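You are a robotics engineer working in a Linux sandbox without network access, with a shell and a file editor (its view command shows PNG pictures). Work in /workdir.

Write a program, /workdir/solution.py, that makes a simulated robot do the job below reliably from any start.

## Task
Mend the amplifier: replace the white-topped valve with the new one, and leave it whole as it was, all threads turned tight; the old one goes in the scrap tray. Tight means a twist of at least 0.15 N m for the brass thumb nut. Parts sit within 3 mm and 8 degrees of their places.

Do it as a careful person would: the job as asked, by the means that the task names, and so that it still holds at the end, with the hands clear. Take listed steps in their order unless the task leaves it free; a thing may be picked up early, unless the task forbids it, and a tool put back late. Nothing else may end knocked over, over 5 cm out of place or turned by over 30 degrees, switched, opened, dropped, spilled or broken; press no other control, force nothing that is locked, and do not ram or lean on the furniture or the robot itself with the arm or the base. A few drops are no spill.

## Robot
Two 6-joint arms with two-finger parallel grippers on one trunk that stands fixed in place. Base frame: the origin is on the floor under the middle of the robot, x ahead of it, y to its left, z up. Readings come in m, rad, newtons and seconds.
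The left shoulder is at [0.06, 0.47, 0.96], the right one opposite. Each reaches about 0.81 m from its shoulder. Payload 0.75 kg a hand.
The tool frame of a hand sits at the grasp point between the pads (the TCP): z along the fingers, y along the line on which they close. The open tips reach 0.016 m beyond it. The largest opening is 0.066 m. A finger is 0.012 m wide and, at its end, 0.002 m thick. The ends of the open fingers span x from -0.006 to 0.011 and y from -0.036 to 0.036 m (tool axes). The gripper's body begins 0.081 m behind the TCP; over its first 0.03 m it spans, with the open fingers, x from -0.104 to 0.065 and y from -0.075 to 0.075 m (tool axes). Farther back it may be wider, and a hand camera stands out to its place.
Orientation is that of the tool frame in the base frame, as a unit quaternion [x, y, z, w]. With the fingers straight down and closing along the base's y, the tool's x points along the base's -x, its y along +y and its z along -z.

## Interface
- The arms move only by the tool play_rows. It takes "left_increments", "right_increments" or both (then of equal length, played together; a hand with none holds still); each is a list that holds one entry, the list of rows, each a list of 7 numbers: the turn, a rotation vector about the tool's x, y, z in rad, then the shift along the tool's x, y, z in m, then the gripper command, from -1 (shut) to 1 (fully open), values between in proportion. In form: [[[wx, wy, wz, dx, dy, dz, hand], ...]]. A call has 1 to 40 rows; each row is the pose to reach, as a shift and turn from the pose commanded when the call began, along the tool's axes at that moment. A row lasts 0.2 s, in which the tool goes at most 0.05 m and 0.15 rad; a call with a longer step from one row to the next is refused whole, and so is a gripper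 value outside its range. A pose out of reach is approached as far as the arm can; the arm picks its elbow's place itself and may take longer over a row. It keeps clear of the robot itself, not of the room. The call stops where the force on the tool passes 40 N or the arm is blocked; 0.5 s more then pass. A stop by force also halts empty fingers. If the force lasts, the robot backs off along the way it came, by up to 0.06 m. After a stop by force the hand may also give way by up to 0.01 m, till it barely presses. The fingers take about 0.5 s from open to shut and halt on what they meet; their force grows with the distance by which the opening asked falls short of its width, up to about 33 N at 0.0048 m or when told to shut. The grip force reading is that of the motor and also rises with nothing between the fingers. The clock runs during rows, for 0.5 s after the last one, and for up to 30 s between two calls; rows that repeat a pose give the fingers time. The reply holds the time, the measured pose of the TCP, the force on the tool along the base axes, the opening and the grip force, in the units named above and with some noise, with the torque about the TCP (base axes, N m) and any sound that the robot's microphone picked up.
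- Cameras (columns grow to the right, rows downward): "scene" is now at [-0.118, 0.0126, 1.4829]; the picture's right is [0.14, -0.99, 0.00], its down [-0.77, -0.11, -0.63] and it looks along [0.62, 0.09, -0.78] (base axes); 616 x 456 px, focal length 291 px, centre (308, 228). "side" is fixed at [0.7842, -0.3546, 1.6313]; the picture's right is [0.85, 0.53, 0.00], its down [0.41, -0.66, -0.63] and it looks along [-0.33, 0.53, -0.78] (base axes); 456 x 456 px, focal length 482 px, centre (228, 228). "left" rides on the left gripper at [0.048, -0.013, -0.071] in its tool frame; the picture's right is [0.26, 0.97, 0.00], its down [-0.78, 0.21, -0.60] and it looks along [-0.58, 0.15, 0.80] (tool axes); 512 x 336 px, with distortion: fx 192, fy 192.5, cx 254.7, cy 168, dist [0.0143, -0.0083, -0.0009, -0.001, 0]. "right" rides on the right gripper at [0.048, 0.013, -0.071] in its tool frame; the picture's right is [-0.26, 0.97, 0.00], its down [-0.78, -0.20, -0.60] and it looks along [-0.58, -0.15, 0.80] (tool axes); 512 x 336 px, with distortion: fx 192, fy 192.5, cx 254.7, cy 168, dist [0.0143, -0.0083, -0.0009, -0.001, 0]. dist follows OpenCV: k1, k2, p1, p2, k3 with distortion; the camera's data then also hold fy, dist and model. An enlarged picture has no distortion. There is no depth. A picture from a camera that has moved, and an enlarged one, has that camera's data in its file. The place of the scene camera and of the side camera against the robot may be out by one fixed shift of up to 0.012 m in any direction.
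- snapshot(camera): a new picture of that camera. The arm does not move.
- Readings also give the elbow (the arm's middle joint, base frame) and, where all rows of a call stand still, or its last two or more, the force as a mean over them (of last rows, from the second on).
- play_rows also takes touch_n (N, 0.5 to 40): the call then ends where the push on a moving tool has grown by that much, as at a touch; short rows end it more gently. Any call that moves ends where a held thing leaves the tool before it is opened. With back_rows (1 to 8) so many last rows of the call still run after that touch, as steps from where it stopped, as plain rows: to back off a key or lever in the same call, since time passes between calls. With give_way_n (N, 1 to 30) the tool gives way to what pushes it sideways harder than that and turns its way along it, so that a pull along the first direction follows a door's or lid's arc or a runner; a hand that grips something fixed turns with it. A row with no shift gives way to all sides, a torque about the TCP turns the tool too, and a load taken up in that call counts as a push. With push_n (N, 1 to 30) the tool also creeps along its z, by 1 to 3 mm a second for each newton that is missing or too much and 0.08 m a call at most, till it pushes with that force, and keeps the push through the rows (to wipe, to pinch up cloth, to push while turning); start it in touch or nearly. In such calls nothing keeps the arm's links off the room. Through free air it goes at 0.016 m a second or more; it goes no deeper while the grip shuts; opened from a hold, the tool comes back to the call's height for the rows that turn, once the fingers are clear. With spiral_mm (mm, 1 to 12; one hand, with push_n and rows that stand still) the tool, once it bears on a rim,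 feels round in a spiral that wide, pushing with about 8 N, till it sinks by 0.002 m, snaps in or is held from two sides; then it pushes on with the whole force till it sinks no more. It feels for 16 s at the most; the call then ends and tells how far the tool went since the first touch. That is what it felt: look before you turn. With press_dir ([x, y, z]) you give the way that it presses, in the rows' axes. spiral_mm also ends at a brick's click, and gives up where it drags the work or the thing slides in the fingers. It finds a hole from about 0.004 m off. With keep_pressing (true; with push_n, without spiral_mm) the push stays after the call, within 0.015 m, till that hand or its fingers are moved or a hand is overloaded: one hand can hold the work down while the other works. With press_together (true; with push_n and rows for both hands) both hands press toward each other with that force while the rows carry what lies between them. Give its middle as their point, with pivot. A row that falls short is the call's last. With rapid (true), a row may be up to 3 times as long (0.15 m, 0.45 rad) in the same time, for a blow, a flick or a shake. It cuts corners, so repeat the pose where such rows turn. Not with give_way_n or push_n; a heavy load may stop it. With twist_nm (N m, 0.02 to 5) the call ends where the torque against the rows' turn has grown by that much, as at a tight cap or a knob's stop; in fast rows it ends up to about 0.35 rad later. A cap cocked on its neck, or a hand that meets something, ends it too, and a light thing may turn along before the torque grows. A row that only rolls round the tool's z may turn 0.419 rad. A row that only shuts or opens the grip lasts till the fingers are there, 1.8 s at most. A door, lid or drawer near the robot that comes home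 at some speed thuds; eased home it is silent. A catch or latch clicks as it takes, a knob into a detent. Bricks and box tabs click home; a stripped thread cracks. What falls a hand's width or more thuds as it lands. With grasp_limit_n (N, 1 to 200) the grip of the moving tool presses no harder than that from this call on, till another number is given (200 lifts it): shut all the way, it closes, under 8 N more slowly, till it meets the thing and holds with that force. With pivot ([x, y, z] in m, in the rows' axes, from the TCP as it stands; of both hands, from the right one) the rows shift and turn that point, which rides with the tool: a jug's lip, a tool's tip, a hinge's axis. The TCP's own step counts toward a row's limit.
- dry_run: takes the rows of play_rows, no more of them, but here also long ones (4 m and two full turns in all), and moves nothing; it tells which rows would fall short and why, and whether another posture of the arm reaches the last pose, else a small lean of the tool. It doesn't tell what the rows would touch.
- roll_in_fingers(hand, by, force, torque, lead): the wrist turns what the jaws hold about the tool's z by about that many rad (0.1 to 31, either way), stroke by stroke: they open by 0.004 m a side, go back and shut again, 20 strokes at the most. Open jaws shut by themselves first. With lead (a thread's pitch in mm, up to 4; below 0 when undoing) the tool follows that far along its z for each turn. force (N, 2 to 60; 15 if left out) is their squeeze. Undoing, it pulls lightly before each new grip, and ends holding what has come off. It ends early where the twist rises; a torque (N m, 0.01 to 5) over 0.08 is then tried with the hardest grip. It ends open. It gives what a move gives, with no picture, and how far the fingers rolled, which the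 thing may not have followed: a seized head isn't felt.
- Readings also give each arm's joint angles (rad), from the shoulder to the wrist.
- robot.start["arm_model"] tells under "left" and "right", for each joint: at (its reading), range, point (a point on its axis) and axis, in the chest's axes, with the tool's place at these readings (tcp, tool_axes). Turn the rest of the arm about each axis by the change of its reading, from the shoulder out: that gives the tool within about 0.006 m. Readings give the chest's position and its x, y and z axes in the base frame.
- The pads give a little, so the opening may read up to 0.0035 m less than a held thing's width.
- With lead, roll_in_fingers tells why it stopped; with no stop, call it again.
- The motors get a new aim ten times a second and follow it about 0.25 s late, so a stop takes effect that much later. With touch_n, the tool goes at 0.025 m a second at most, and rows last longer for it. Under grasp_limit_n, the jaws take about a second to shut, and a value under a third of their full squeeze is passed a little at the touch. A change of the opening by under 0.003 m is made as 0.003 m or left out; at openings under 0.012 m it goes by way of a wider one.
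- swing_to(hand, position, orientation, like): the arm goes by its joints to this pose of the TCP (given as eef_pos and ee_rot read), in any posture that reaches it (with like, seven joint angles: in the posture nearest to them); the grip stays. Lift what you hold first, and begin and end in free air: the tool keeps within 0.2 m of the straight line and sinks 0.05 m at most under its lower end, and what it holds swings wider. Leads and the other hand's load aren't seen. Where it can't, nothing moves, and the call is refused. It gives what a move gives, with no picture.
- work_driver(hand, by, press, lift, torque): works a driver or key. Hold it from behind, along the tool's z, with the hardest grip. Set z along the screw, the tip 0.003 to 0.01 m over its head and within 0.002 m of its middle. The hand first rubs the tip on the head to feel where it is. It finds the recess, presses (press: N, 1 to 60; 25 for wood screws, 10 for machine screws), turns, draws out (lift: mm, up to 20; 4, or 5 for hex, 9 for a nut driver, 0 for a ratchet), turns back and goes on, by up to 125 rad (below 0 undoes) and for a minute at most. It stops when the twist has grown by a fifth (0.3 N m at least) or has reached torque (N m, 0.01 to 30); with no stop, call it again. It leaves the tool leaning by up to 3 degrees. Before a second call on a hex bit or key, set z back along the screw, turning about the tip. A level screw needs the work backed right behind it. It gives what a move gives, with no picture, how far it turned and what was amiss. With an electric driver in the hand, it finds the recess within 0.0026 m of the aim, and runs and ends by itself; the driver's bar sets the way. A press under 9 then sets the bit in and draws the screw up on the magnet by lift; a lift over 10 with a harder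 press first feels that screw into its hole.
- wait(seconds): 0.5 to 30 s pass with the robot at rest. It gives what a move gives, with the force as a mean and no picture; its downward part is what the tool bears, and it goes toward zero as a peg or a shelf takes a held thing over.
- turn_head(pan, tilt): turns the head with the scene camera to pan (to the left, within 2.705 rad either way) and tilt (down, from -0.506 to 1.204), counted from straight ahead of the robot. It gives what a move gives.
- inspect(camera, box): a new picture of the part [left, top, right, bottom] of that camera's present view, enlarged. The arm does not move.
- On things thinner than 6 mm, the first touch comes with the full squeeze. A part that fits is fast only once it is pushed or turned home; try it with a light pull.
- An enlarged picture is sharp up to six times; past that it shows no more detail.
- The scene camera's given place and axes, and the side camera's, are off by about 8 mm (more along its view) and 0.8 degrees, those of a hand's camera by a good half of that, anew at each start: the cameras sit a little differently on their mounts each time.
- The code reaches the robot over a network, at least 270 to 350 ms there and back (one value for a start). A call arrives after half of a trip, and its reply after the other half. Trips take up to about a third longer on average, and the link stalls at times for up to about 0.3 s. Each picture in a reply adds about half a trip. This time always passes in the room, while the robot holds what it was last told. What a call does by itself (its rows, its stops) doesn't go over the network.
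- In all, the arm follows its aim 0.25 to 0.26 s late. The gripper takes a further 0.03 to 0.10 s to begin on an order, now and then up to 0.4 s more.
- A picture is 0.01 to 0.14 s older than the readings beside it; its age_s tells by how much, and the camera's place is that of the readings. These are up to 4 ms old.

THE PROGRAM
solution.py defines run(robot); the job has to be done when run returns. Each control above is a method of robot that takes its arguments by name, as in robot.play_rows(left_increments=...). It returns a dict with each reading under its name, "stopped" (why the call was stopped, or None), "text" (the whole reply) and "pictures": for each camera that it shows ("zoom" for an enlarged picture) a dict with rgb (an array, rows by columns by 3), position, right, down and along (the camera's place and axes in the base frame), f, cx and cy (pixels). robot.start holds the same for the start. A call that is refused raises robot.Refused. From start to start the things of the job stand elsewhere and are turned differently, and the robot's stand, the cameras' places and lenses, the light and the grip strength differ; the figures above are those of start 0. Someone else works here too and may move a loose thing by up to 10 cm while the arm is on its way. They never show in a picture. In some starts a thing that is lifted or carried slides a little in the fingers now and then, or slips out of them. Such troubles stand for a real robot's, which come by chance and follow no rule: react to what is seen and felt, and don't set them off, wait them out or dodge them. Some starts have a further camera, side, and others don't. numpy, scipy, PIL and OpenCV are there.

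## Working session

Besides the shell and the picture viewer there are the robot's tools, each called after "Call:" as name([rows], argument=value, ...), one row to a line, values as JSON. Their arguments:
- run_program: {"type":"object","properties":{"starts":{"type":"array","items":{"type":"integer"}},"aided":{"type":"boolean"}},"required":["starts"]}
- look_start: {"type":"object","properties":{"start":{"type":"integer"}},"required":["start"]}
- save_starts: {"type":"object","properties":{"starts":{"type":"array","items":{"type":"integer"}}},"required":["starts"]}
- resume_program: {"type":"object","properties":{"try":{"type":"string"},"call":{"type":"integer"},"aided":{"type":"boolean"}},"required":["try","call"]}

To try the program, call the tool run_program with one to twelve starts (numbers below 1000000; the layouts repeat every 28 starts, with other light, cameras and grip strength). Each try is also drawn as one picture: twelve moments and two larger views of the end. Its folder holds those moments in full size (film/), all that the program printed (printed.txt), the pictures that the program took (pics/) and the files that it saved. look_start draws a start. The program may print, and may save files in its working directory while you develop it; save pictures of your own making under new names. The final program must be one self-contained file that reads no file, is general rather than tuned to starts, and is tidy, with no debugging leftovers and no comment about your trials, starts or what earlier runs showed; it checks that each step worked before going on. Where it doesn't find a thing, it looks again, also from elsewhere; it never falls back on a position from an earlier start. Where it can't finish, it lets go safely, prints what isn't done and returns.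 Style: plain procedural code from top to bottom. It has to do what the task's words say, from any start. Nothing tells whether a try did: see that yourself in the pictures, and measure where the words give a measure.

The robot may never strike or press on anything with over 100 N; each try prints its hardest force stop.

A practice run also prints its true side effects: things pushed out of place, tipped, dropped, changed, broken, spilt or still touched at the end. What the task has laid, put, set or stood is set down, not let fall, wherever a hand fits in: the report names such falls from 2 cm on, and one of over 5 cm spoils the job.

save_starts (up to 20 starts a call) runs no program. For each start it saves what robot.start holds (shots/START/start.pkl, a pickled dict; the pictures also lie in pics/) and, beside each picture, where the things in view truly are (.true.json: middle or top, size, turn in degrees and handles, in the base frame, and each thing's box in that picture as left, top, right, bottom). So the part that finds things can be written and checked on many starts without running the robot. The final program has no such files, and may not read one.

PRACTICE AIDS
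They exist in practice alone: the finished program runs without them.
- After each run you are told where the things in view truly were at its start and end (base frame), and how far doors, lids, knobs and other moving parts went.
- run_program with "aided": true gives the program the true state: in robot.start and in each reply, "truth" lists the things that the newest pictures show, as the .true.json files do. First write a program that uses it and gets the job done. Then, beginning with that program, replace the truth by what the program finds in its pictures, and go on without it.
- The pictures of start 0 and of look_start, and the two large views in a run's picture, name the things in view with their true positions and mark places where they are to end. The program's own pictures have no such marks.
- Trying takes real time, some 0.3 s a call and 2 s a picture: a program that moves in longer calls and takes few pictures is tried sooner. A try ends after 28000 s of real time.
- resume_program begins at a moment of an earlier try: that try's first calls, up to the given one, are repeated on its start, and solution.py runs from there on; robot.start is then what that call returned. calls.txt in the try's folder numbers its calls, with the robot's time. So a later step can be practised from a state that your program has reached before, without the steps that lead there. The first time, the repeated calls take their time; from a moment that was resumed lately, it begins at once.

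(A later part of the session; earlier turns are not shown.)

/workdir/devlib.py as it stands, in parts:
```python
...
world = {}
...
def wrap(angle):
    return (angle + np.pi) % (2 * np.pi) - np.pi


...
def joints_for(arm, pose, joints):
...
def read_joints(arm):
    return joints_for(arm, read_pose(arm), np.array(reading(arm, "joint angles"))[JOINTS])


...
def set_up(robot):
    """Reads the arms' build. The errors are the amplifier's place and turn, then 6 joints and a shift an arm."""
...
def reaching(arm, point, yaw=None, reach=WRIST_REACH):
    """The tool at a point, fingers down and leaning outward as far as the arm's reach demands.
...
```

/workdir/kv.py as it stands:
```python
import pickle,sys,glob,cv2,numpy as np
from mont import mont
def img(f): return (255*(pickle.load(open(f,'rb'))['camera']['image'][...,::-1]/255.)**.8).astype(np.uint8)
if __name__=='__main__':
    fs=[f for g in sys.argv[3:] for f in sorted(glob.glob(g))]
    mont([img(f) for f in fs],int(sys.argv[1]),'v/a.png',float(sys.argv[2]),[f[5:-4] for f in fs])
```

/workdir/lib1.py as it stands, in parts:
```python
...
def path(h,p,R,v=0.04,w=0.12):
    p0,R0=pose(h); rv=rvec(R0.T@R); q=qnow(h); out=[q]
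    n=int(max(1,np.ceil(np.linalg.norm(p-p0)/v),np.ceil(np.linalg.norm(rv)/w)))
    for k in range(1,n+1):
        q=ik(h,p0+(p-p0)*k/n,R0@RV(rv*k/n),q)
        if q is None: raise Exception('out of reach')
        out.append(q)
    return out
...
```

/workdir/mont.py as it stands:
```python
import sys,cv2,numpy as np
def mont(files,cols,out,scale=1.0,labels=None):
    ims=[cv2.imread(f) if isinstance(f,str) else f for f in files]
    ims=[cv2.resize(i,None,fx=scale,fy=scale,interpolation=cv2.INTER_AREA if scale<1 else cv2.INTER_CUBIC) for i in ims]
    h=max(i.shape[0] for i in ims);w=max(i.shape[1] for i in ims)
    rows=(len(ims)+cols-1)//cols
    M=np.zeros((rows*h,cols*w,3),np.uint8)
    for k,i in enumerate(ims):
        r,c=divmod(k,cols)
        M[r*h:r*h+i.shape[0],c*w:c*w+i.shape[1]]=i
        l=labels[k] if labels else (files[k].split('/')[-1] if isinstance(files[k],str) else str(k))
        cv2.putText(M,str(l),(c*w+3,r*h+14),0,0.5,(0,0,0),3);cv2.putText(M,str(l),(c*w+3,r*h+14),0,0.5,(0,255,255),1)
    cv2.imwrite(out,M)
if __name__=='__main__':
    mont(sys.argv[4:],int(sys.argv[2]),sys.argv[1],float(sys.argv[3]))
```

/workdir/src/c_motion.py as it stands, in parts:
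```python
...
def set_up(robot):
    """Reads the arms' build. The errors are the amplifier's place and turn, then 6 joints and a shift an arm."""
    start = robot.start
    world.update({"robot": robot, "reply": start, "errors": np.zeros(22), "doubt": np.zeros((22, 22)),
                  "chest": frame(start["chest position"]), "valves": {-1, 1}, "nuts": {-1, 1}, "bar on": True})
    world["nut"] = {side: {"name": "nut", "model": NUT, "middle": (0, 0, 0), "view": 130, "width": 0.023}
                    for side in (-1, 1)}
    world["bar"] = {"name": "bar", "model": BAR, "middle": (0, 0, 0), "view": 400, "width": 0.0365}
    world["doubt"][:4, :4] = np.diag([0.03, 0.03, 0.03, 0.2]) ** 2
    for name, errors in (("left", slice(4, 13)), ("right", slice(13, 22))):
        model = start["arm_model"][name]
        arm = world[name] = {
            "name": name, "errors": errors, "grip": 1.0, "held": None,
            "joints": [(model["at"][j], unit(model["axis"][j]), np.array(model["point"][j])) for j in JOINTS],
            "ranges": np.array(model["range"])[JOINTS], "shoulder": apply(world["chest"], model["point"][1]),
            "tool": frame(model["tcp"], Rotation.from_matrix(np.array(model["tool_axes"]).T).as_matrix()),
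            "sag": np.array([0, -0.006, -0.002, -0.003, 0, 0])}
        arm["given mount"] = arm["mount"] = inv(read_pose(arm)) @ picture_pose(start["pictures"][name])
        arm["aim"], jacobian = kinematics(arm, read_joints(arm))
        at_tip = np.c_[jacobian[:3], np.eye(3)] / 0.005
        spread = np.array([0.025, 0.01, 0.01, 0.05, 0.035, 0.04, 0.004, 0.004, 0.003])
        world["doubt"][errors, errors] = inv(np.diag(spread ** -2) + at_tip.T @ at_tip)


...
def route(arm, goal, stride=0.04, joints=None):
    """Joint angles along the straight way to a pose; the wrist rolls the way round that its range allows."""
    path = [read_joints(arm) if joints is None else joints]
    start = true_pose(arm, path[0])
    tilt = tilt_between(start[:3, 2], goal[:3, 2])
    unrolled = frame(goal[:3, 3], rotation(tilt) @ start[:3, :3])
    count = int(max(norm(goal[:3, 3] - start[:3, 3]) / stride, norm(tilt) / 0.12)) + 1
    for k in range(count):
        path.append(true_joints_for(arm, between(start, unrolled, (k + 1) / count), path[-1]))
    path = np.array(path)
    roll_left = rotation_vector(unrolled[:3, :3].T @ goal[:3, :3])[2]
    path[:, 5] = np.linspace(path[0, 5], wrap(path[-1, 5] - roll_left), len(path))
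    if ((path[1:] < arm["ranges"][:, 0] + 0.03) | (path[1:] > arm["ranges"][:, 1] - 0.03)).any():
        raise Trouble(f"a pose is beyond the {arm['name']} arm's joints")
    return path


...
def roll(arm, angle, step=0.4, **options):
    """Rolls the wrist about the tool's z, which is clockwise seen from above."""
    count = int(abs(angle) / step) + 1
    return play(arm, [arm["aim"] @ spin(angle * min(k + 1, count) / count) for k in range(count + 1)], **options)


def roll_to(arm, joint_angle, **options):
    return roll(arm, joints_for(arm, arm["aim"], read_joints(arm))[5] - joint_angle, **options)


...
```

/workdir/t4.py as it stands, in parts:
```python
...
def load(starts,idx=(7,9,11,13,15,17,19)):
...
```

Call:
run_program(starts=[0,2,4,6,7,11,15,16,18,21,22,26], aided=true)

```text
start 0: the program ran to its end; ended at 35 s after 22 calls; force stops 0; side effects: none; picture: runs/027_start0/film.png
truly, at the start (base frame, m): retainer bar middle [0.43, 0.14, 0.928], turned -90.0 degrees; valve middle [0.43, 0.172, 0.882], turned -90.0 degrees; valve middle [0.563, -0.112, 0.806], turned -53.0 degrees; brass thumb nut middle [0.43, 0.225, 0.939], turned -90.0 degrees; brass thumb nut middle [0.43, 0.055, 0.939], turned -90.0 degrees; white-topped valve middle [0.43, 0.108, 0.882], turned -90.0 degrees; scrap top [0.4, -0.07, 0.796], turned -90.0 degrees; scrap tray middle [0.4, -0.07, 0.807], turned -90.0 degrees; amplifier chassis middle [0.464, 0.14, 0.865], turned -90.0 degrees; service work board middle [0.46, 0.13, 0.793], turned -90.0 degrees
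truly, at the end (base frame, m): retainer bar middle [0.43, 0.14, 0.928], turned -90.0 degrees; valve middle [0.43, 0.172, 0.882], turned -90.0 degrees; valve middle [0.563, -0.112, 0.806], turned -53.0 degrees; brass thumb nut middle [0.43, 0.225, 0.939], turned -90.0 degrees; brass thumb nut middle [0.43, 0.055, 0.939], turned -90.0 degrees; white-topped valve middle [0.43, 0.108, 0.882], turned -90.0 degrees; scrap top [0.4, -0.07, 0.796], turned -90.0 degrees; lithium cell middle [0.65, -0.23, 0.819], turned -10.0 degrees; yellow guitar plug middle [0.659, -0.125, 0.787], turned 62.0 degrees; scrap tray middle [0.4, -0.07, 0.807], turned -90.0 degrees; lithium cell middle [0.65, -0.29, 0.819], turned 30.0 degrees; job sheet middle [0.45, -0.365, 0.781], its own corners [[0.365, -0.332, 0.78], [0.391, -0.434, 0.781], [0.534, -0.398, 0.78], [0.509, -0.296, 0.78]], 100% lying open; amplifier chassis middle [0.464, 0.14, 0.865], turned -90.0 degrees; mixing cup middle [0.62, -0.4, 0.808], turned -90.0 degrees; test button middle [0.77, -0.332, 0.827], slid to -0.0 (shut 0.0, open 0.002); service work board middle [0.46, 0.13, 0.793], turned -90.0 degrees
truly, parts that move: case carrying handle turns from 0 (shut) to 90 (open) degrees: 0 at the start, 0 to 0 on the way, 0 at the end; test button slides from 0 (shut) to 2 (open) mm: -0 at the start, -0 to -0 on the way, -0 at the end
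crash

start 2: the program ran to its end; ended at 58 s after 30 calls; force stops 0; side effects: none; picture: runs/027_start2/film.png
truly, at the start (base frame, m): retainer bar middle [0.48, 0.14, 0.928], turned -90.0 degrees; valve middle [0.48, 0.172, 0.882], turned -90.0 degrees; valve middle [0.664, -0.116, 0.795], turned 33.0 degrees; brass thumb nut middle [0.48, 0.225, 0.939], turned -90.0 degrees; brass thumb nut middle [0.48, 0.055, 0.939], turned -90.0 degrees; white-topped valve middle [0.48, 0.108, 0.882], turned -90.0 degrees; scrap top [0.45, -0.07, 0.796], turned -90.0 degrees; scrap tray middle [0.45, -0.07, 0.807], turned -90.0 degrees; amplifier chassis middle [0.514, 0.14, 0.865], turned -90.0 degrees; service work board middle [0.51, 0.13, 0.793], turned -90.0 degrees
truly, at the end (base frame, m): retainer bar middle [0.48, 0.14, 0.928], turned -90.0 degrees; valve middle [0.48, 0.172, 0.882], turned -90.0 degrees; valve middle [0.664, -0.116, 0.795], turned 33.0 degrees; brass thumb nut middle [0.48, 0.225, 0.939], turned -90.0 degrees; brass thumb nut middle [0.48, 0.055, 0.939], turned -90.0 degrees; white-topped valve middle [0.48, 0.108, 0.882], turned -90.0 degrees; scrap top [0.45, -0.07, 0.796], turned -90.0 degrees; scrap tray middle [0.45, -0.07, 0.807], turned -90.0 degrees; service work board middle [0.51, 0.13, 0.793], turned -90.0 degrees; amplifier chassis middle [0.514, 0.14, 0.865], turned -90.0 degrees; yellow guitar plug middle [0.709, -0.125, 0.787], turned 63.0 degrees; lithium cell middle [0.7, -0.23, 0.819], turned -10.0 degrees; job sheet middle [0.5, -0.365, 0.781], its own corners [[0.416, -0.332, 0.78], [0.441, -0.434, 0.781], [0.584, -0.398, 0.78], [0.559, -0.296, 0.78]], 100% lying open; lithium cell middle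 [0.7, -0.29, 0.819], turned 30.0 degrees; mixing cup middle [0.67, -0.4, 0.808], turned -90.0 degrees; cavity cover middle [0.803, 0.19, 0.932], turned -90.0 degrees
truly, parts that move: case carrying handle turns from 0 (shut) to 90 (open) degrees: 0 at the start, 0 to 0 on the way, 0 at the end

start 4: the program ran to its end; ended at 32 s after 22 calls; force stops 0; side effects: none; picture: runs/027_start4/film.png
truly, at the start (base frame, m): retainer bar middle [0.33, 0.04, 0.928], turned -90.0 degrees; valve middle [0.33, 0.072, 0.882], turned -90.0 degrees; valve middle [0.494, -0.208, 0.802], turned 54.0 degrees; brass thumb nut middle [0.33, 0.125, 0.939], turned -90.0 degrees; brass thumb nut middle [0.33, -0.045, 0.939], turned -90.0 degrees; white-topped valve middle [0.33, 0.008, 0.882], turned -90.0 degrees; scrap top [0.336, -0.217, 0.796], turned -83.0 degrees; amplifier chassis middle [0.364, 0.04, 0.865], turned -90.0 degrees; scrap tray middle [0.336, -0.217, 0.807], turned -83.0 degrees; service work board middle [0.36, 0.03, 0.793], turned -90.0 degrees; cavity cover middle [0.653, 0.09, 0.932], turned -90.0 degrees; yellow guitar plug middle [0.559, -0.225, 0.787], turned -122.0 degrees
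truly, at the end (base frame, m): retainer bar middle [0.33, 0.04, 0.928], turned -90.0 degrees; valve middle [0.33, 0.072, 0.882], turned -90.0 degrees; valve middle [0.494, -0.208, 0.802], turned 54.0 degrees; brass thumb nut middle [0.33, 0.125, 0.939], turned -90.0 degrees; brass thumb nut middle [0.33, -0.045, 0.939], turned -90.0 degrees; white-topped valve middle [0.33, 0.008, 0.882], turned -90.0 degrees; scrap top [0.336, -0.217, 0.796], turned -83.0 degrees; lithium cell middle [0.55, -0.33, 0.819], turned -10.0 degrees; yellow guitar plug middle [0.559, -0.225, 0.787], turned -122.0 degrees; scrap tray middle [0.336, -0.217, 0.807], turned -83.0 degrees; lithium cell middle [0.55, -0.39, 0.819], turned 30.0 degrees; test button middle [0.67, -0.431, 0.827], slid to -0.0 (shut 0.0, open 0.002); amplifier chassis middle [0.364, 0.04, 0.865], turned -90.0 degrees; amplifier leaflet middle [0.323, 0.563, 0.913], turned -90.0 degrees; mixing cup middle [0.52, -0.5, 0.808], turned -90.0 degrees; cavity cover middle [0.653, 0.09, 0.932], turned -90.0 degrees
truly, parts that move: test button slides from 0 (shut) to 2 (open) mm: -0 at the start, -0 to -0 on the way, -0 at the end; case carrying handle turns from 0 (shut) to 90 (open) degrees: 0 at the start, 0 to 0 on the way, 0 at the end
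crash

start 6: the program ran to its end; ended at 48 s after 25 calls; force stops 0; side effects: none; picture: runs/027_start6/film.png
truly, at the start (base frame, m): retainer bar middle [0.38, 0.04, 0.928], turned -90.0 degrees; valve middle [0.38, 0.072, 0.882], turned -90.0 degrees; valve middle [0.286, 0.021, 0.802], turned 176.0 degrees; brass thumb nut middle [0.38, 0.125, 0.939], turned -90.0 degrees; brass thumb nut middle [0.38, -0.045, 0.939], turned -90.0 degrees; white-topped valve middle [0.38, 0.008, 0.882], turned -90.0 degrees; scrap top [0.35, -0.17, 0.796], turned -90.0 degrees; scrap tray middle [0.35, -0.17, 0.807], turned -90.0 degrees; amplifier chassis middle [0.414, 0.04, 0.865], turned -90.0 degrees; service work board middle [0.41, 0.03, 0.793], turned -90.0 degrees
truly, at the end (base frame, m): retainer bar middle [0.38, 0.04, 0.928], turned -90.0 degrees; valve middle [0.38, 0.072, 0.882], turned -90.0 degrees; valve middle [0.286, 0.021, 0.802], turned 176.0 degrees; brass thumb nut middle [0.38, 0.125, 0.939], turned -90.0 degrees; brass thumb nut middle [0.38, -0.045, 0.939], turned -90.0 degrees; white-topped valve middle [0.38, 0.008, 0.882], turned -90.0 degrees; scrap top [0.35, -0.17, 0.796], turned -90.0 degrees; scrap tray middle [0.35, -0.17, 0.807], turned -90.0 degrees; service work board middle [0.41, 0.03, 0.793], turned -90.0 degrees; amplifier chassis middle [0.414, 0.04, 0.865], turned -90.0 degrees; yellow guitar plug middle [0.609, -0.225, 0.787], turned 62.0 degrees; lithium cell middle [0.6, -0.33, 0.819], turned -10.0 degrees; job sheet middle [0.4, -0.465, 0.781], its own corners [[0.315, -0.432, 0.78], [0.341, -0.534, 0.781], [0.484, -0.498, 0.78], [0.459, -0.396, 0.78]], 100% lying open; lithium cell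 middle [0.6, -0.39, 0.819], turned 30.0 degrees; amplifier leaflet middle [0.401, 0.553, 0.913], turned -96.0 degrees; mixing cup middle [0.57, -0.5, 0.808], turned -90.0 degrees

start 7: the program ran to its end; ended at 39 s after 22 calls; force stops 0; side effects: none; picture: runs/027_start7/film.png
truly, at the start (base frame, m): retainer bar middle [0.38, 0.19, 0.928], turned -90.0 degrees; valve middle [0.38, 0.222, 0.882], turned -90.0 degrees; valve middle [0.489, 0.003, 0.807], turned -39.0 degrees; brass thumb nut middle [0.38, 0.275, 0.939], turned -90.0 degrees; brass thumb nut middle [0.38, 0.105, 0.939], turned -90.0 degrees; white-topped valve middle [0.38, 0.158, 0.882], turned -90.0 degrees; scrap top [0.378, -0.041, 0.796], turned -179.0 degrees; amplifier chassis middle [0.414, 0.19, 0.865], turned -90.0 degrees; practice fretboard middle [0.325, -0.6, 0.79], turned -88.0 degrees; service work board middle [0.41, 0.18, 0.793], turned -90.0 degrees; job sheet middle [0.4, -0.315, 0.781], its own corners [[0.316, -0.282, 0.78], [0.341, -0.384, 0.781], [0.484, -0.348, 0.78], [0.459, -0.246, 0.78]], 100% lying open
truly, at the end (base frame, m): retainer bar middle [0.38, 0.19, 0.928], turned -90.0 degrees; valve middle [0.38, 0.222, 0.882], turned -90.0 degrees; valve middle [0.489, 0.003, 0.807], turned -39.0 degrees; brass thumb nut middle [0.38, 0.275, 0.939], turned -90.0 degrees; brass thumb nut middle [0.38, 0.105, 0.939], turned -90.0 degrees; white-topped valve middle [0.38, 0.158, 0.882], turned -90.0 degrees; scrap top [0.378, -0.041, 0.796], turned -179.0 degrees; scrap tray middle [0.378, -0.041, 0.807], turned -179.0 degrees; amplifier chassis middle [0.414, 0.19, 0.865], turned -90.0 degrees; yellow guitar plug middle [0.609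, -0.075, 0.787], turned 62.0 degrees; lithium cell middle [0.6, -0.18, 0.819], turned -10.0 degrees; service work board middle [0.41, 0.18, 0.793], turned -90.0 degrees; lithium cell middle [0.6, -0.24, 0.819], turned 30.0 degrees; cavity cover middle [0.703, 0.24, 0.932], turned -90.0 degrees; job sheet middle [0.4, -0.315, 0.781], its own corners [[0.316, -0.282, 0.78], [0.341, -0.384, 0.781], [0.484, -0.348, 0.78], [0.459, -0.246, 0.78]], 100% lying open; mixing cup middle [0.57, -0.35, 0.808], turned -90.0 degrees
truly, parts that move: test button slides from 0 (shut) to 2 (open) mm: -0 at the start, -0 to -0 on the way, -0 at the end; case carrying handle turns from 0 (shut) to 90 (open) degrees: 0 at the start, 0 to 0 on the way, 0 at the end
crash

start 11: the program ran to its end; ended at 47 s after 24 calls; force stops 0; side effects: none; picture: runs/027_start11/film.png
truly, at the start (base frame, m): retainer bar middle [0.33, 0.14, 0.928], turned -90.0 degrees; valve middle [0.33, 0.172, 0.882], turned -90.0 degrees; valve middle [0.251, 0.115, 0.806], turned -22.0 degrees; brass thumb nut middle [0.33, 0.225, 0.939], turned -90.0 degrees; brass thumb nut middle [0.33, 0.055, 0.939], turned -90.0 degrees; white-topped valve middle [0.33, 0.108, 0.882], turned -90.0 degrees; scrap top [0.347, -0.138, 0.796], turned 130.0 degrees; scrap tray middle [0.347, -0.138, 0.807], turned 130.0 degrees; amplifier chassis middle [0.364, 0.14, 0.865], turned -90.0 degrees; service work board middle [0.36, 0.13, 0.793], turned -90.0 degrees; lithium cell middle [0.55, -0.23, 0.819], turned -10.0 degrees; yellow guitar plug middle [0.559, -0.125, 0.787], turned 62.0 degrees; cavity cover middle [0.653, 0.19, 0.932], turned -90.0 degrees
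truly, at the end (base frame, m): retainer bar middle [0.33, 0.14, 0.928], turned -90.0 degrees; valve middle [0.33, 0.172, 0.882], turned -90.0 degrees; valve middle [0.251, 0.115, 0.806], turned -22.0 degrees; brass thumb nut middle [0.33, 0.225, 0.939], turned -90.0 degrees; brass thumb nut middle [0.33, 0.055, 0.939], turned -90.0 degrees; white-topped valve middle [0.33, 0.108, 0.882], turned -90.0 degrees; scrap top [0.347, -0.138, 0.796], turned 130.0 degrees; scrap tray middle [0.347, -0.138, 0.807], turned 130.0 degrees; lithium cell middle [0.55, -0.23, 0.819], turned -10.0 degrees; yellow guitar plug middle [0.559, -0.125, 0.787], turned 62.0 degrees; lithium cell middle [0.55, -0.29, 0.819], turned 30.0 degrees; job sheet middle [0.35, -0.365, 0.781], its own corners [[0.266, -0.332, 0.78], [0.291, -0.434, 0.781], [0.434, -0.398, 0.78], [0.409, -0.296, 0.78]], 100% lying open; amplifier chassis middle [0.364, 0.14, 0.865], turned -90.0 degrees; service work board middle [0.36, 0.13, 0.793], turned -90.0 degrees; mixing cup middle [0.52, -0.4, 0.808], turned -90.0 degrees; amplifier leaflet middle [0.356, 0.663, 0.913], turned -85.0 degrees
crash

start 15: the program ran to its end; ended at 24 s after 16 calls; force stops 0; side effects: none; picture: runs/027_start15/film.png
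truly, at the start (base frame, m): retainer bar middle [0.38, 0.14, 0.928], turned -90.0 degrees; valve middle [0.38, 0.172, 0.882], turned -90.0 degrees; valve middle [0.399, -0.091, 0.807], turned -76.0 degrees; brass thumb nut middle [0.38, 0.225, 0.939], turned -90.0 degrees; brass thumb nut middle [0.38, 0.055, 0.939], turned -90.0 degrees; white-topped valve middle [0.38, 0.108, 0.882], turned -90.0 degrees; scrap top [0.535, -0.1, 0.793], turned -93.0 degrees; amplifier chassis middle [0.414, 0.14, 0.865], turned -90.0 degrees; service work board middle [0.41, 0.13, 0.793], turned -90.0 degrees; scrap tray middle [0.537, -0.1, 0.804], turned -93.0 degrees
truly, at the end (base frame, m): retainer bar middle [0.38, 0.14, 0.928], turned -90.0 degrees; valve middle [0.38, 0.172, 0.882], turned -90.0 degrees; valve middle [0.408, -0.099, 0.808], turned -42.0 degrees; brass thumb nut middle [0.38, 0.225, 0.939], turned -90.0 degrees; brass thumb nut middle [0.38, 0.055, 0.939], turned -90.0 degrees; white-topped valve middle [0.38, 0.108, 0.882], turned -90.0 degrees; scrap top [0.535, -0.1, 0.793], turned -93.0 degrees; scrap tray middle [0.537, -0.1, 0.804], turned -93.0 degrees; amplifier chassis middle [0.414, 0.14, 0.865], turned -90.0 degrees; lithium cell middle [0.6, -0.23, 0.819], turned -10.0 degrees; service work board middle [0.41, 0.13, 0.793], turned -90.0 degrees; yellow guitar plug middle [0.609, -0.125, 0.787], turned 62.0 degrees; lithium cell middle [0.6, -0.29, 0.819], turned 30.0 degrees; job sheet middle [0.4, -0.365, 0.781], its own corners [[0.315, -0.332, 0.78], [0.341, -0.434, 0.781], [0.484, -0.398, 0.78], [0.459, -0.296, 0.78]], 100% lying open; mixing cup middle [0.57, -0.4, 0.808], turned -90.0 degrees; amplifier leaflet middle [0.41,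 0.646, 0.913], turned -85.0 degrees
crash

start 16: the program ran to its end; ended at 36 s after 20 calls; force stops 0; side effects: none; picture: runs/027_start16/film.png
truly, at the start (base frame, m): retainer bar middle [0.48, 0.19, 0.928], turned -90.0 degrees; valve middle [0.48, 0.222, 0.882], turned -90.0 degrees; valve middle [0.59, -0.055, 0.807], turned 109.0 degrees; brass thumb nut middle [0.48, 0.275, 0.939], turned -90.0 degrees; brass thumb nut middle [0.48, 0.105, 0.939], turned -90.0 degrees; white-topped valve middle [0.48, 0.158, 0.882], turned -90.0 degrees; scrap top [0.45, -0.02, 0.796], turned -90.0 degrees; scrap tray middle [0.45, -0.02, 0.807], turned -90.0 degrees; amplifier chassis middle [0.514, 0.19, 0.865], turned -90.0 degrees; service work board middle [0.51, 0.18, 0.793], turned -90.0 degrees
truly, at the end (base frame, m): retainer bar middle [0.48, 0.19, 0.928], turned -90.0 degrees; valve middle [0.48, 0.222, 0.882], turned -90.0 degrees; valve middle [0.589, -0.054, 0.808], turned 113.0 degrees; brass thumb nut middle [0.48, 0.275, 0.939], turned -90.0 degrees; brass thumb nut middle [0.48, 0.105, 0.939], turned -90.0 degrees; white-topped valve middle [0.48, 0.158, 0.882], turned -90.0 degrees; scrap top [0.45, -0.02, 0.796], turned -90.0 degrees; scrap tray middle [0.45, -0.02, 0.807], turned -90.0 degrees; lithium cell middle [0.7, -0.18, 0.819], turned -10.0 degrees; yellow guitar plug middle [0.709, -0.075, 0.787], turned 62.0 degrees; lithium cell middle [0.7, -0.24, 0.819], turned 30.0 degrees; amplifier chassis middle [0.514, 0.19, 0.865], turned -90.0 degrees; service work board middle [0.51, 0.18, 0.793], turned -90.0 degrees; job sheet middle [0.5, -0.315, 0.781], its own corners [[0.416, -0.282, 0.78],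 [0.441, -0.384, 0.781], [0.584, -0.348, 0.78], [0.559, -0.246, 0.78]], 100% lying open; mixing cup middle [0.67, -0.35, 0.808], turned -90.0 degrees; test button middle [0.82, -0.281, 0.827], slid to -0.0 (shut 0.0, open 0.002)
truly, parts that move: test button slides from 0 (shut) to 2 (open) mm: -0 at the start, -0 to -0 on the way, -0 at the end
crash

start 18: the program ran to its end; ended at 32 s after 22 calls; force stops 0; side effects: none; picture: runs/027_start18/film.png
truly, at the start (base frame, m): retainer bar middle [0.38, 0.04, 0.928], turned -90.0 degrees; valve middle [0.38, 0.072, 0.882], turned -90.0 degrees; valve middle [0.545, -0.206, 0.801], turned -61.0 degrees; brass thumb nut middle [0.38, 0.125, 0.939], turned -90.0 degrees; brass thumb nut middle [0.38, -0.045, 0.939], turned -90.0 degrees; white-topped valve middle [0.38, 0.008, 0.882], turned -90.0 degrees; scrap top [0.361, -0.185, 0.796], turned -54.0 degrees; amplifier chassis middle [0.414, 0.04, 0.865], turned -90.0 degrees; scrap tray middle [0.361, -0.185, 0.807], turned -54.0 degrees; service work board middle [0.41, 0.03, 0.793], turned -90.0 degrees
truly, at the end (base frame, m): retainer bar middle [0.38, 0.04, 0.928], turned -90.0 degrees; valve middle [0.38, 0.072, 0.882], turned -90.0 degrees; valve middle [0.545, -0.206, 0.801], turned -61.0 degrees; brass thumb nut middle [0.38, 0.125, 0.939], turned -90.0 degrees; brass thumb nut middle [0.38, -0.045, 0.939], turned -90.0 degrees; white-topped valve middle [0.38, 0.008, 0.882], turned -90.0 degrees; scrap top [0.361, -0.185, 0.796], turned -54.0 degrees; lithium cell middle [0.6, -0.33, 0.819], turned -10.0 degrees; yellow guitar plug middle [0.609, -0.225, 0.787], turned 62.0 degrees; lithium cell middle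 [0.6, -0.39, 0.819], turned 30.0 degrees; scrap tray middle [0.361, -0.185, 0.807], turned -54.0 degrees; amplifier chassis middle [0.414, 0.04, 0.865], turned -90.0 degrees; amplifier leaflet middle [0.391, 0.542, 0.913], turned -86.0 degrees; mixing cup middle [0.57, -0.5, 0.808], turned -90.0 degrees; job sheet middle [0.4, -0.465, 0.781], its own corners [[0.315, -0.432, 0.78], [0.341, -0.534, 0.781], [0.484, -0.498, 0.78], [0.459, -0.396, 0.78]], 100% lying open; service work board middle [0.41, 0.03, 0.793], turned -90.0 degrees
truly, parts that move: guitar tone knob turns from 0 (shut) to 300 (open) degrees: 300 at the start, 300 to 300 on the way, 300 at the end; test button slides from 0 (shut) to 2 (open) mm: -0 at the start, -0 to -0 on the way, -0 at the end; case carrying handle turns from 0 (shut) to 90 (open) degrees: 0 at the start, 0 to 0 on the way, 0 at the end
crash

start 21: the program ran to its end; ended at 33 s after 22 calls; force stops 0; side effects: none; picture: runs/027_start21/film.png
truly, at the start (base frame, m): retainer bar middle [0.43, 0.09, 0.928], turned -90.0 degrees; valve middle [0.43, 0.122, 0.882], turned -90.0 degrees; valve middle [0.572, -0.16, 0.806], turned -36.0 degrees; brass thumb nut middle [0.43, 0.175, 0.939], turned -90.0 degrees; brass thumb nut middle [0.43, 0.005, 0.939], turned -90.0 degrees; white-topped valve middle [0.43, 0.058, 0.882], turned -90.0 degrees; scrap top [0.379, -0.098, 0.796], turned 6.0 degrees; scrap tray middle [0.379, -0.098, 0.807], turned 6.0 degrees; amplifier chassis middle [0.464, 0.09, 0.865], turned -90.0 degrees; service work board middle [0.46, 0.08, 0.793], turned -90.0 degrees
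truly, at the end (base frame, m): retainer bar middle [0.43, 0.09, 0.928], turned -90.0 degrees; valve middle [0.43, 0.122, 0.882], turned -90.0 degrees; valve middle [0.572, -0.16, 0.806], turned -36.0 degrees; brass thumb nut middle [0.43, 0.175, 0.939], turned -90.0 degrees; brass thumb nut middle [0.43, 0.005, 0.939], turned -90.0 degrees; white-topped valve middle [0.43, 0.058, 0.882], turned -90.0 degrees; scrap top [0.379, -0.098, 0.796], turned 6.0 degrees; lithium cell middle [0.65, -0.28, 0.819], turned -10.0 degrees; yellow guitar plug middle [0.659, -0.175, 0.787], turned 62.0 degrees; lithium cell middle [0.65, -0.34, 0.819], turned 30.0 degrees; scrap tray middle [0.379, -0.098, 0.807], turned 6.0 degrees; job sheet middle [0.45, -0.415, 0.781], its own corners [[0.366, -0.382, 0.78], [0.391, -0.484, 0.781], [0.534, -0.448, 0.78], [0.509, -0.346, 0.78]], 100% lying open; amplifier chassis middle [0.464, 0.09, 0.865], turned -90.0 degrees; mixing cup middle [0.62, -0.45, 0.808], turned -90.0 degrees; service work board middle [0.46, 0.08, 0.793], turned -90.0 degrees; cable tester middle [0.79, -0.38, 0.802], turned -86.0 degrees
truly, parts that move: test button slides from 0 (shut) to 2 (open) mm: -0 at the start, -0 to -0 on the way, -0 at the end; case carrying handle turns from 0 (shut) to 90 (open) degrees: 0 at the start, 0 to 0 on the way, 0 at the end
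crash

start 22: the program ran to its end; ended at 24 s after 16 calls; force stops 0; side effects: none; picture: runs/027_start22/film.png
truly, at the start (base frame, m): retainer bar middle [0.33, 0.14, 0.928], turned -90.0 degrees; valve middle [0.33, 0.172, 0.882], turned -90.0 degrees; valve middle [0.415, -0.075, 0.841], turned -90.0 degrees; brass thumb nut middle [0.33, 0.225, 0.939], turned -90.0 degrees; brass thumb nut middle [0.33, 0.055, 0.939], turned -90.0 degrees; white-topped valve middle [0.33, 0.108, 0.882], turned -90.0 degrees; scrap top [0.352, -0.151, 0.794], turned 5.0 degrees; scrap tray middle [0.352, -0.153, 0.804], turned 5.0 degrees; amplifier chassis middle [0.364, 0.14, 0.865], turned -90.0 degrees; service work board middle [0.36, 0.13, 0.793], turned -90.0 degrees; cavity cover middle [0.653, 0.19, 0.932], turned -90.0 degrees; lithium cell middle [0.55, -0.23, 0.819], turned -10.0 degrees; yellow guitar plug middle [0.559, -0.125, 0.787], turned 62.0 degrees; job sheet middle [0.35, -0.365, 0.781], its own corners [[0.265, -0.332, 0.78], [0.291, -0.434, 0.781], [0.434, -0.398, 0.78], [0.409, -0.296, 0.78]], 100% lying open; lithium cell middle [0.55, -0.29, 0.819], turned 30.0 degrees; truss rod wrench middle [0.551, 0.479, 0.8], turned -8.0 degrees
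truly, at the end (base frame, m): retainer bar middle [0.33, 0.14, 0.928], turned -90.0 degrees; valve middle [0.33, 0.172, 0.882], turned -90.0 degrees; valve middle [0.415, -0.075, 0.841], turned -90.0 degrees; brass thumb nut middle [0.33, 0.225, 0.939], turned -90.0 degrees; brass thumb nut middle [0.33, 0.055, 0.939], turned -90.0 degrees; white-topped valve middle [0.33, 0.108, 0.882], turned -90.0 degrees; scrap top [0.352, -0.151, 0.794], turned 5.0 degrees; scrap tray middle [0.352, -0.153, 0.804], turned 5.0 degrees; lithium cell middle [0.55, -0.23, 0.819], turned -10.0 degrees; yellow guitar plug middle [0.559, -0.125, 0.787], turned 62.0 degrees; amplifier chassis middle [0.364, 0.14, 0.865], turned -90.0 degrees; lithium cell middle [0.55, -0.29, 0.819], turned 30.0 degrees; service work board middle [0.36, 0.13, 0.793], turned -90.0 degrees; job sheet middle [0.35, -0.365, 0.781], its own corners [[0.265, -0.332, 0.78], [0.291, -0.434, 0.781], [0.434, -0.398, 0.78], [0.409, -0.296, 0.78]], 100% lying open; cavity cover middle [0.653, 0.19, 0.932], turned -90.0 degrees; mixing cup middle [0.52, -0.4, 0.808], turned -90.0 degrees
crash

start 26: the program ran to its end; ended at 33 s after 22 calls; force stops 0; side effects: none; picture: runs/027_start26/film.png
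truly, at the start (base frame, m): retainer bar middle [0.38, 0.14, 0.928], turned -90.0 degrees; valve middle [0.38, 0.172, 0.882], turned -90.0 degrees; valve middle [0.569, -0.07, 0.795], turned 171.0 degrees; brass thumb nut middle [0.38, 0.225, 0.939], turned -90.0 degrees; brass thumb nut middle [0.38, 0.055, 0.939], turned -90.0 degrees; white-topped valve middle [0.38, 0.108, 0.882], turned -90.0 degrees; scrap top [0.35, -0.07, 0.796], turned -90.0 degrees; amplifier chassis middle [0.414, 0.14, 0.865], turned -90.0 degrees; scrap tray middle [0.35, -0.07, 0.807], turned -90.0 degrees; service work board middle [0.41, 0.13, 0.793], turned -90.0 degrees; cavity cover middle [0.703, 0.19, 0.932], turned -90.0 degrees
truly, at the end (base frame, m): retainer bar middle [0.38, 0.14, 0.928], turned -90.0 degrees; valve middle [0.38, 0.172, 0.882], turned -90.0 degrees; valve middle [0.569, -0.07, 0.795], turned 171.0 degrees; brass thumb nut middle [0.38, 0.225, 0.939], turned -90.0 degrees; brass thumb nut middle [0.38, 0.055, 0.939], turned -90.0 degrees; white-topped valve middle [0.38, 0.108, 0.882], turned -90.0 degrees; scrap top [0.35, -0.07, 0.796], turned -90.0 degrees; yellow guitar plug middle [0.609, -0.125, 0.787], turned 63.0 degrees; lithium cell middle [0.6, -0.23, 0.819], turned -10.0 degrees; lithium cell middle [0.6, -0.29, 0.819], turned 30.0 degrees; scrap tray middle [0.35, -0.07, 0.807], turned -90.0 degrees; amplifier chassis middle [0.414, 0.14, 0.865], turned -90.0 degrees; cavity cover middle [0.703, 0.19, 0.932], turned -90.0 degrees; case carrying handle middle [0.81, -0.025, 0.816], turned to 0.0 degrees (shut 0.0, open 90.0); service work board middle [0.41, 0.13, 0.793], turned -90.0 degrees; test button middle [0.72, -0.332, 0.827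], slid to -0.0 (shut 0.0, open 0.002)
truly, parts that move: case carrying handle turns from 0 (shut) to 90 (open) degrees: 0 at the start, 0 to 0 on the way, 0 at the end; test button slides from 0 (shut) to 2 (open) mm: -0 at the start, -0 to -0 on the way, -0 at the end
crash
```

```bash
cd /workdir && for s in 0 4 7 11 15 16 22; do echo "== $s"; grep -v "fingers\|candidate\|surprise" runs/027_start$s/log.txt | tail -n +2 | cut -c1-260 | grep -v "^ *File\|^    " | tail -6; done; grep -c . runs/027_start15/log.txt; grep "fingers\|candid" runs/027_start15/log.txt runs/027_start22/log.txt | cut -c1-150
```

```text
== 0
[20 t32] SAID right out of reach :: right hand out of reach, approached as far as the arm can: row 7 (row 7: joint 6 at its end (1 is at the shoulder); short by 0.002 m and 0.105 rad)
[21 t34] SAID right out of reach :: right hand out of reach, approached as far as the arm can: row 1 (row 1: joint 6 at its end (1 is at the shoulder); short by 0.002 m and 0.14 rad)
[22 t35] SAID right out of reach :: right hand out of reach, approached as far as the arm can: row 1 (row 1: joint 6 at its end (1 is at the shoulder); short by 0.001 m and 0.14 rad)
[22 t35] CRASH Traceback (most recent call last):
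<run_path>.Trouble: the right arm was stopped: out of reach

== 4
[20 t30] SAID right out of reach :: right hand out of reach, approached as far as the arm can: row 2 (row 2: joint 6 at its end (1 is at the shoulder); short by 0.003 m and 0.157 rad)
[21 t31] SAID right out of reach :: right hand out of reach, approached as far as the arm can: row 1 (row 1: joint 6 at its end (1 is at the shoulder); short by 0.002 m and 0.14 rad)
[22 t32] SAID right out of reach :: right hand out of reach, approached as far as the arm can: row 1 (row 1: joint 6 at its end (1 is at the shoulder); short by 0.002 m and 0.14 rad)
[22 t32] CRASH Traceback (most recent call last):
<run_path>.Trouble: the right arm was stopped: out of reach

== 7
[20 t36] SAID right out of reach :: right hand out of reach, approached as far as the arm can: row 6 (row 6: joint 6 at its end (1 is at the shoulder); short by 0.001 m and 0.07 rad)
[21 t37] SAID right out of reach :: right hand out of reach, approached as far as the arm can: row 1 (row 1: joint 6 at its end (1 is at the shoulder); short by 0.002 m and 0.14 rad)
[22 t38] SAID right out of reach :: right hand out of reach, approached as far as the arm can: row 1 (row 1: joint 6 at its end (1 is at the shoulder); short by 0.001 m and 0.14 rad)
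[22 t38] CRASH Traceback (most recent call last):
<run_path>.Trouble: the right arm was stopped: out of reach

== 11
[22 t45] SAID right out of reach :: right hand out of reach, approached as far as the arm can: row 8 (row 8: joint 6 at its end (1 is at the shoulder); short by 0.001 m and 0.14 rad)
[23 t46] SAID right out of reach :: right hand out of reach, approached as far as the arm can: row 1 (row 1: joint 6 at its end (1 is at the shoulder); short by 0.002 m and 0.14 rad)
[24 t47] SAID right out of reach :: right hand out of reach, approached as far as the arm can: row 1 (row 1: joint 6 at its end (1 is at the shoulder); short by 0.001 m and 0.14 rad)
[24 t47] CRASH Traceback (most recent call last):
<run_path>.Trouble: the right arm was stopped: out of reach

== 15
[11 t16] sighted True
[13 t19] amp 0.92
[13 t19] sighted True
[16 t24] CRASH Traceback (most recent call last):
<run_path>.Trouble: a pose is beyond the right arm's joints

== 16
[18 t34] SAID right out of reach :: right hand out of reach, approached as far as the arm can: row 2 (row 2: joint 6 at its end (1 is at the shoulder); short by 0.001 m and 0.14 rad)
[19 t35] SAID right out of reach :: right hand out of reach, approached as far as the arm can: row 1 (row 1: joint 6 at its end (1 is at the shoulder); short by 0.002 m and 0.122 rad)
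[20 t36] SAID right out of reach :: right hand out of reach, approached as far as the arm can: row 1 (row 1: joint 6 at its end (1 is at the shoulder); short by 0.002 m and 0.122 rad)
[20 t36] CRASH Traceback (most recent call last):
<run_path>.Trouble: the right arm was stopped: out of reach

== 22
[11 t16] sighted True
[13 t18] amp 0.94
[13 t18] sighted True
[16 t24] CRASH Traceback (most recent call last):
<run_path>.Trouble: a pose is beyond the right arm's joints

29
runs/027_start15/log.txt:[3 t4] fingers left 0.9191176886437682 [ 0.8925 -2.871  -5.412 ] [0.3544 0.0094 0.258 ]
runs/027_start15/log.txt:[5 t6] fingers left 0.9941176470588236 [ 0.8912 -2.8582 -5.4216] [ 0.3863 -0.0329  0.2906]
runs/027_start15/log.txt:[6 t6] fingers right 0.9731081649824845 [-4.258  -0.161   4.8254] [ 0.1378 -0.0102 -0.3005]
runs/027_start15/log.txt:[8 t10] candidate 0.79 [0.39   0.1455 0.932 ]
runs/027_start15/log.txt:[8 t10] candidate 0.5 [0.39   0.1605 0.932 ]
runs/027_start22/log.txt:[3 t4] fingers left 0.798950595594594 [-1.1423  0.3062  3.9121] [-0.0491 -0.1491 -0.0078]
runs/027_start22/log.txt:[5 t6] fingers left 0.9938271604938271 [-1.1367  0.322   3.8984] [-0.0766 -0.1478  0.0085]
runs/027_start22/log.txt:[6 t6] fingers right 0.9890718982486327 [ 7.2003 -3.3448 -8.0912] [ 0.3413 -0.2855 -0.0087]
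runs/027_start22/log.txt:[8 t10] candidate 0.8 [0.3315 0.135  0.932 ]
runs/027_start22/log.txt:[8 t10] candidate 0.5 [0.333 0.12  0.932]
```

```bash
cd /workdir && cat > t9.py <<'E'
from devlib import *
class Rb: pass
r=Rb(); r.start=pickle.load(open('shots/0/start.pkl','rb')); set_up(r); R=world['right']
print(R['ranges'].T); print(read_joints(R)); 
for j in R['joints']: print(j)
print(R['tool'])
for z in (.8,.9,1.0,1.05,1.1,1.15):
    out=[]
    for rad in (.25,.3,.35,.4,.45,.5,.55):
        p=R['shoulder']+np.array([rad*.7071,rad*.7071,0]); p[2]=z
        try: q=joints_for(R,reaching(R,p),read_joints(R)); out.append('%5.2f %5.2f %5.2f'%(q[1],q[2],q[4]))
        except Trouble: out.append('   --------   ')
    print(z,*out,sep=' | ')
E
python3 t9.py
```

```text
[[-3.0543 -1.8151  0.0349 -3.0543 -1.8326 -3.0543]
 [ 3.0543  1.2217  3.1067  3.0543  2.1991  3.0543]]
[1.079  0.5192 0.6931 0.0014 1.9412 1.0787]
(1.07879, array([0., 0., 1.]), array([ 0.06 , -0.47 , -0.048]))
(0.51958, array([-0.8814,  0.4724,  0.    ]), array([ 0.06, -0.47,  0.  ]))
(0.6929, array([-0.8814,  0.4724,  0.    ]), array([ 0.1548, -0.2931,  0.2308]))
(0.00087, array([0.4425, 0.8254, 0.3506]), array([ 0.2433, -0.1281,  0.3009]))
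(1.9422, array([-0.8815,  0.4722,  0.0008]), array([ 0.2875, -0.0455,  0.336 ]))
(1.07739, array([-0.0069, -0.0112, -0.9999]), array([ 0.2868, -0.0467,  0.2313]))
[[-1.     -0.0009 -0.0061  0.2862]
 [-0.0009  0.9999 -0.0112 -0.0478]
 [ 0.0061 -0.0112 -0.9999  0.1363]
 [ 0.      0.      0.      1.    ]]
0.8 |  0.10  2.48  0.57 |  0.21  2.29  0.64 |  0.32  2.10  0.72 |  0.44  1.89  0.81 |  0.57  1.65  0.92 |  0.71  1.39  1.05 |  0.88  1.05  1.21
0.9 | -0.20  2.35  0.98 | -0.04  2.18  1.00 |  0.11  1.99  1.04 |  0.25  1.79  1.10 |  0.40  1.55  1.19 |  0.57  1.28  1.30 |  0.77  0.91  1.46
1.0 | -0.34  2.12  1.36 | -0.17  1.96  1.35 | -0.01  1.79  1.37 |  0.15  1.58  1.41 |  0.32  1.34  1.48 |  0.52  1.02  1.60 |  0.59  0.91  1.47
1.05 | -0.36  1.97  1.53 | -0.19  1.82  1.52 | -0.03  1.64  1.53 |  0.14  1.43  1.57 |  0.32  1.17  1.65 |  0.49  0.90  1.70 |  0.51  0.89  1.46
1.1 | -0.35  1.80  1.70 | -0.19  1.65  1.69 | -0.02  1.47  1.70 |  0.15  1.24  1.75 |  0.36  0.94  1.84 |  0.39  0.90  1.64 |  0.43  0.90  1.40
1.15 | -0.32  1.60  1.86 | -0.16  1.44  1.86 |  0.02  1.25  1.88 |  0.21  0.99  1.94 |  0.27  0.91  1.79 |  0.30  0.91  1.55 |  0.34  0.91  1.32
```

```bash
cd /workdir && cat runs/027_start0/log.txt | cut -c1-700 | tail -22; head -1 runs/027_start0/log.txt; cat runs/027_start0/calls.txt | cut -c1-200 | tail -12; ls runs/027_start0
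```

```text
[11 t17] surprise [-1.1 -0.9  0.9] [-1.32 -0.65 -0.33]
[11 t17] sighted True
[13 t20] amp 0.91
[13 t20] surprise [-7.9  3.5 -2.6] [ 0.06  0.06 -0.68]
[13 t20] sighted True
[20 t32] SAID right out of reach :: right hand out of reach, approached as far as the arm can: row 7 (row 7: joint 6 at its end (1 is at the shoulder); short by 0.002 m and 0.105 rad)
[21 t34] SAID right out of reach :: right hand out of reach, approached as far as the arm can: row 1 (row 1: joint 6 at its end (1 is at the shoulder); short by 0.002 m and 0.14 rad)
[22 t35] SAID right out of reach :: right hand out of reach, approached as far as the arm can: row 1 (row 1: joint 6 at its end (1 is at the shoulder); short by 0.001 m and 0.14 rad)
[22 t35] CRASH Traceback (most recent call last):
  File "solution.py", line 1039, in run
    try: _run(Counted(robot))
         ~~~~^^^^^^^^^^^^^^^^
  File "solution.py", line 1033, in run
    travel(R, reaching(R, p+UP*h), 1.03)
    ~~~~~~^^^^^^^^^^^^^^^^^^^^^^^^^^^^^^
  File "solution.py", line 539, in travel
    move(arm, within_reach(arm, raised(pose, height - pose[2, 3])))
    ~~~~^^^^^^^^^^^^^^^^^^^^^^^^^^^^^^^^^^^^^^^^^^^^^^^^^^^^^^^^^^^
  File "solution.py", line 508, in move
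    raise Trouble(f"the {arm['name']} arm was stopped: {stop}")
<run_path>.Trouble: the right arm was stopped: out of reach

[0 t0] [{'name': 'valve', 'centre': [0.563, -0.112, 0.806], 'size': [0.032, 0.032, 0.094], 'yaw': -53.0, 'tilt': 90, 'foot_top_z': [0.783, 0.829]}] [{'name': 'scrap tray', 'centre': [0.4, -0.07, 0.807], 'size': [0.13, 0.075, 0.03], 'yaw': -90.0, 'tilt': 0, 'foot_top_z': [0.792, 0.822]}]
11 17.2 s inspect
12 19.6 s play_rows
13 19.9 s inspect
14 22.2 s play_rows
15 22.6 s inspect
16 25.1 s play_rows
17 27.8 s play_rows
18 28.3 s inspect
19 30.3 s play_rows
20 32.5 s play_rows
21 33.6 s play_rows
22 34.8 s play_rows
calls.txt
film
film.png
k0011_amp.pkl
k0011_sur0.pkl
k0013_amp.pkl
k0013_sur1.pkl
k0015_sur2.pkl
k0018_v0.pkl
log.txt
pics
printed.txt
solution.py
```

```bash
cd /workdir && python3 - <<'E'
import pickle,glob,numpy as np
np.set_printoptions(precision=3,suppress=True)
for f in sorted(glob.glob('runs/027_start0/k*.pkl'))+sorted(glob.glob('runs/027_start2/k*.pkl')):
    k=pickle.load(open(f,'rb')); print(f,k['camera']['joints'],k['camera']['tool'][:3,3],k['camera']['tool'][:3,0],k['camera']['tool'][:3,2],k['camera']['image'].shape)
E
```

```text
runs/027_start0/k0011_amp.pkl [ 1.146  0.48   0.907 -0.006  1.237  1.143] [0.302 0.063 1.08 ] [-0.976  0.048 -0.211] [ 0.21   0.448 -0.869] (333, 512, 3)
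runs/027_start0/k0011_sur0.pkl [ 1.146  0.48   0.907 -0.006  1.237  1.143] [0.302 0.061 1.079] [-0.974  0.04  -0.223] [ 0.219  0.429 -0.876] (333, 512, 3)
runs/027_start0/k0013_amp.pkl [0.953 0.344 1.051 0.02  1.728 0.935] [ 0.321 -0.098  1.076] [-1.    -0.024 -0.001] [ 0.001  0.003 -1.   ] (333, 512, 3)
runs/027_start0/k0013_sur1.pkl [0.953 0.344 1.051 0.02  1.728 0.935] [ 0.318 -0.096  1.076] [-0.999 -0.044  0.004] [-0.005  0.007 -1.   ] (333, 512, 3)
runs/027_start0/k0015_sur2.pkl [0.692 0.442 0.93  0.029 1.45  0.633] [ 0.467 -0.12   1.075] [-0.97  -0.059 -0.235] [ 0.218  0.205 -0.954] (333, 512, 3)
runs/027_start0/k0018_v0.pkl [0.602 0.691 0.892 0.025 1.138 2.18 ] [ 0.563 -0.113  0.967] [-0.051  0.972  0.23 ] [ 0.316  0.234 -0.919] (333, 512, 3)
runs/027_start2/k0011_amp.pkl [ 1.071  0.511  0.902 -0.006  1.131  1.072] [0.352 0.063 1.075] [-0.959  0.075 -0.275] [ 0.275  0.491 -0.826] (333, 512, 3)
runs/027_start2/k0011_sur0.pkl [ 1.071  0.511  0.902 -0.006  1.131  1.072] [0.346 0.067 1.077] [-0.949  0.036 -0.314] [ 0.289  0.503 -0.815] (333, 512, 3)
runs/027_start2/k0013_amp.pkl [0.852 0.438 0.887 0.02  1.763 0.807] [ 0.373 -0.1    1.081] [-0.994 -0.092 -0.051] [ 0.046  0.056 -0.997] (333, 512, 3)
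runs/027_start2/k0013_sur1.pkl [0.852 0.438 0.887 0.02  1.763 0.807] [ 0.378 -0.098  1.073] [-0.993 -0.113 -0.037] [ 0.029  0.075 -0.997] (333, 512, 3)
runs/027_start2/k0015_sur2.pkl [ 0.649  0.481  0.887 -0.002  1.341  0.507] [ 0.518 -0.121  1.072] [-0.907 -0.147 -0.394] [ 0.346  0.272 -0.898] (333, 512, 3)
runs/027_start2/k0018_v0.pkl [ 0.531  0.787  0.9   -0.009  0.659  1.478] [ 0.662 -0.116  0.95 ] [-0.594  0.797 -0.112] [ 0.628  0.372 -0.684] (333, 512, 3)
runs/027_start2/k0022_v1.pkl [ 0.533  0.932  0.89  -0.013  0.616 -0.536] [ 0.661 -0.114  0.859] [-0.242 -0.801 -0.548] [ 0.571  0.339 -0.748] (333, 512, 3)
runs/027_start2/k0026_y0.pkl [ 0.802  0.652  0.889 -0.015  1.483 -1.311] [ 0.448 -0.07   0.966] [ 0.571 -0.821 -0.022] [ 0.101  0.097 -0.99 ] (333, 512, 3)
runs/027_start2/k0030_y1.pkl [ 0.801  0.83   0.867 -0.012  1.474  0.848] [ 0.448 -0.07   0.873] [-1.    -0.018  0.002] [-0.002 -0.008 -1.   ] (333, 512, 3)
```

```bash
cd /workdir && python3 - <<'E'
s=open('src/c_motion.py').read()
s=s.replace("wrap(path[-1, 5] - roll_left)","wrap(path[-1, 5] + arm[\"roll sense\"] * roll_left)")
s=s.replace("""    return roll(arm, joints_for(arm, arm["aim"], read_joints(arm))[5] - joint_angle, **options)""","""    return roll(arm, arm["roll sense"] * (joint_angle - joints_for(arm, arm["aim"], read_joints(arm))[5]), **options)""")
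s=s.replace("""        arm["given mount"] = arm""","""        arm["roll sense"] = np.sign(arm["joints"][5][1] @ arm["tool"][:3, 2])
        arm["given mount"] = arm""")
open('src/c_motion.py','w').write(s)
E
python3 kv.py 4 0.72 'runs/027_start*/k*_v0.pkl' 'runs/027_start2/k*_[vy]1.pkl'; ls runs/027_start*/k*_[vy]?.pkl | wc -l
```

```text
16
```

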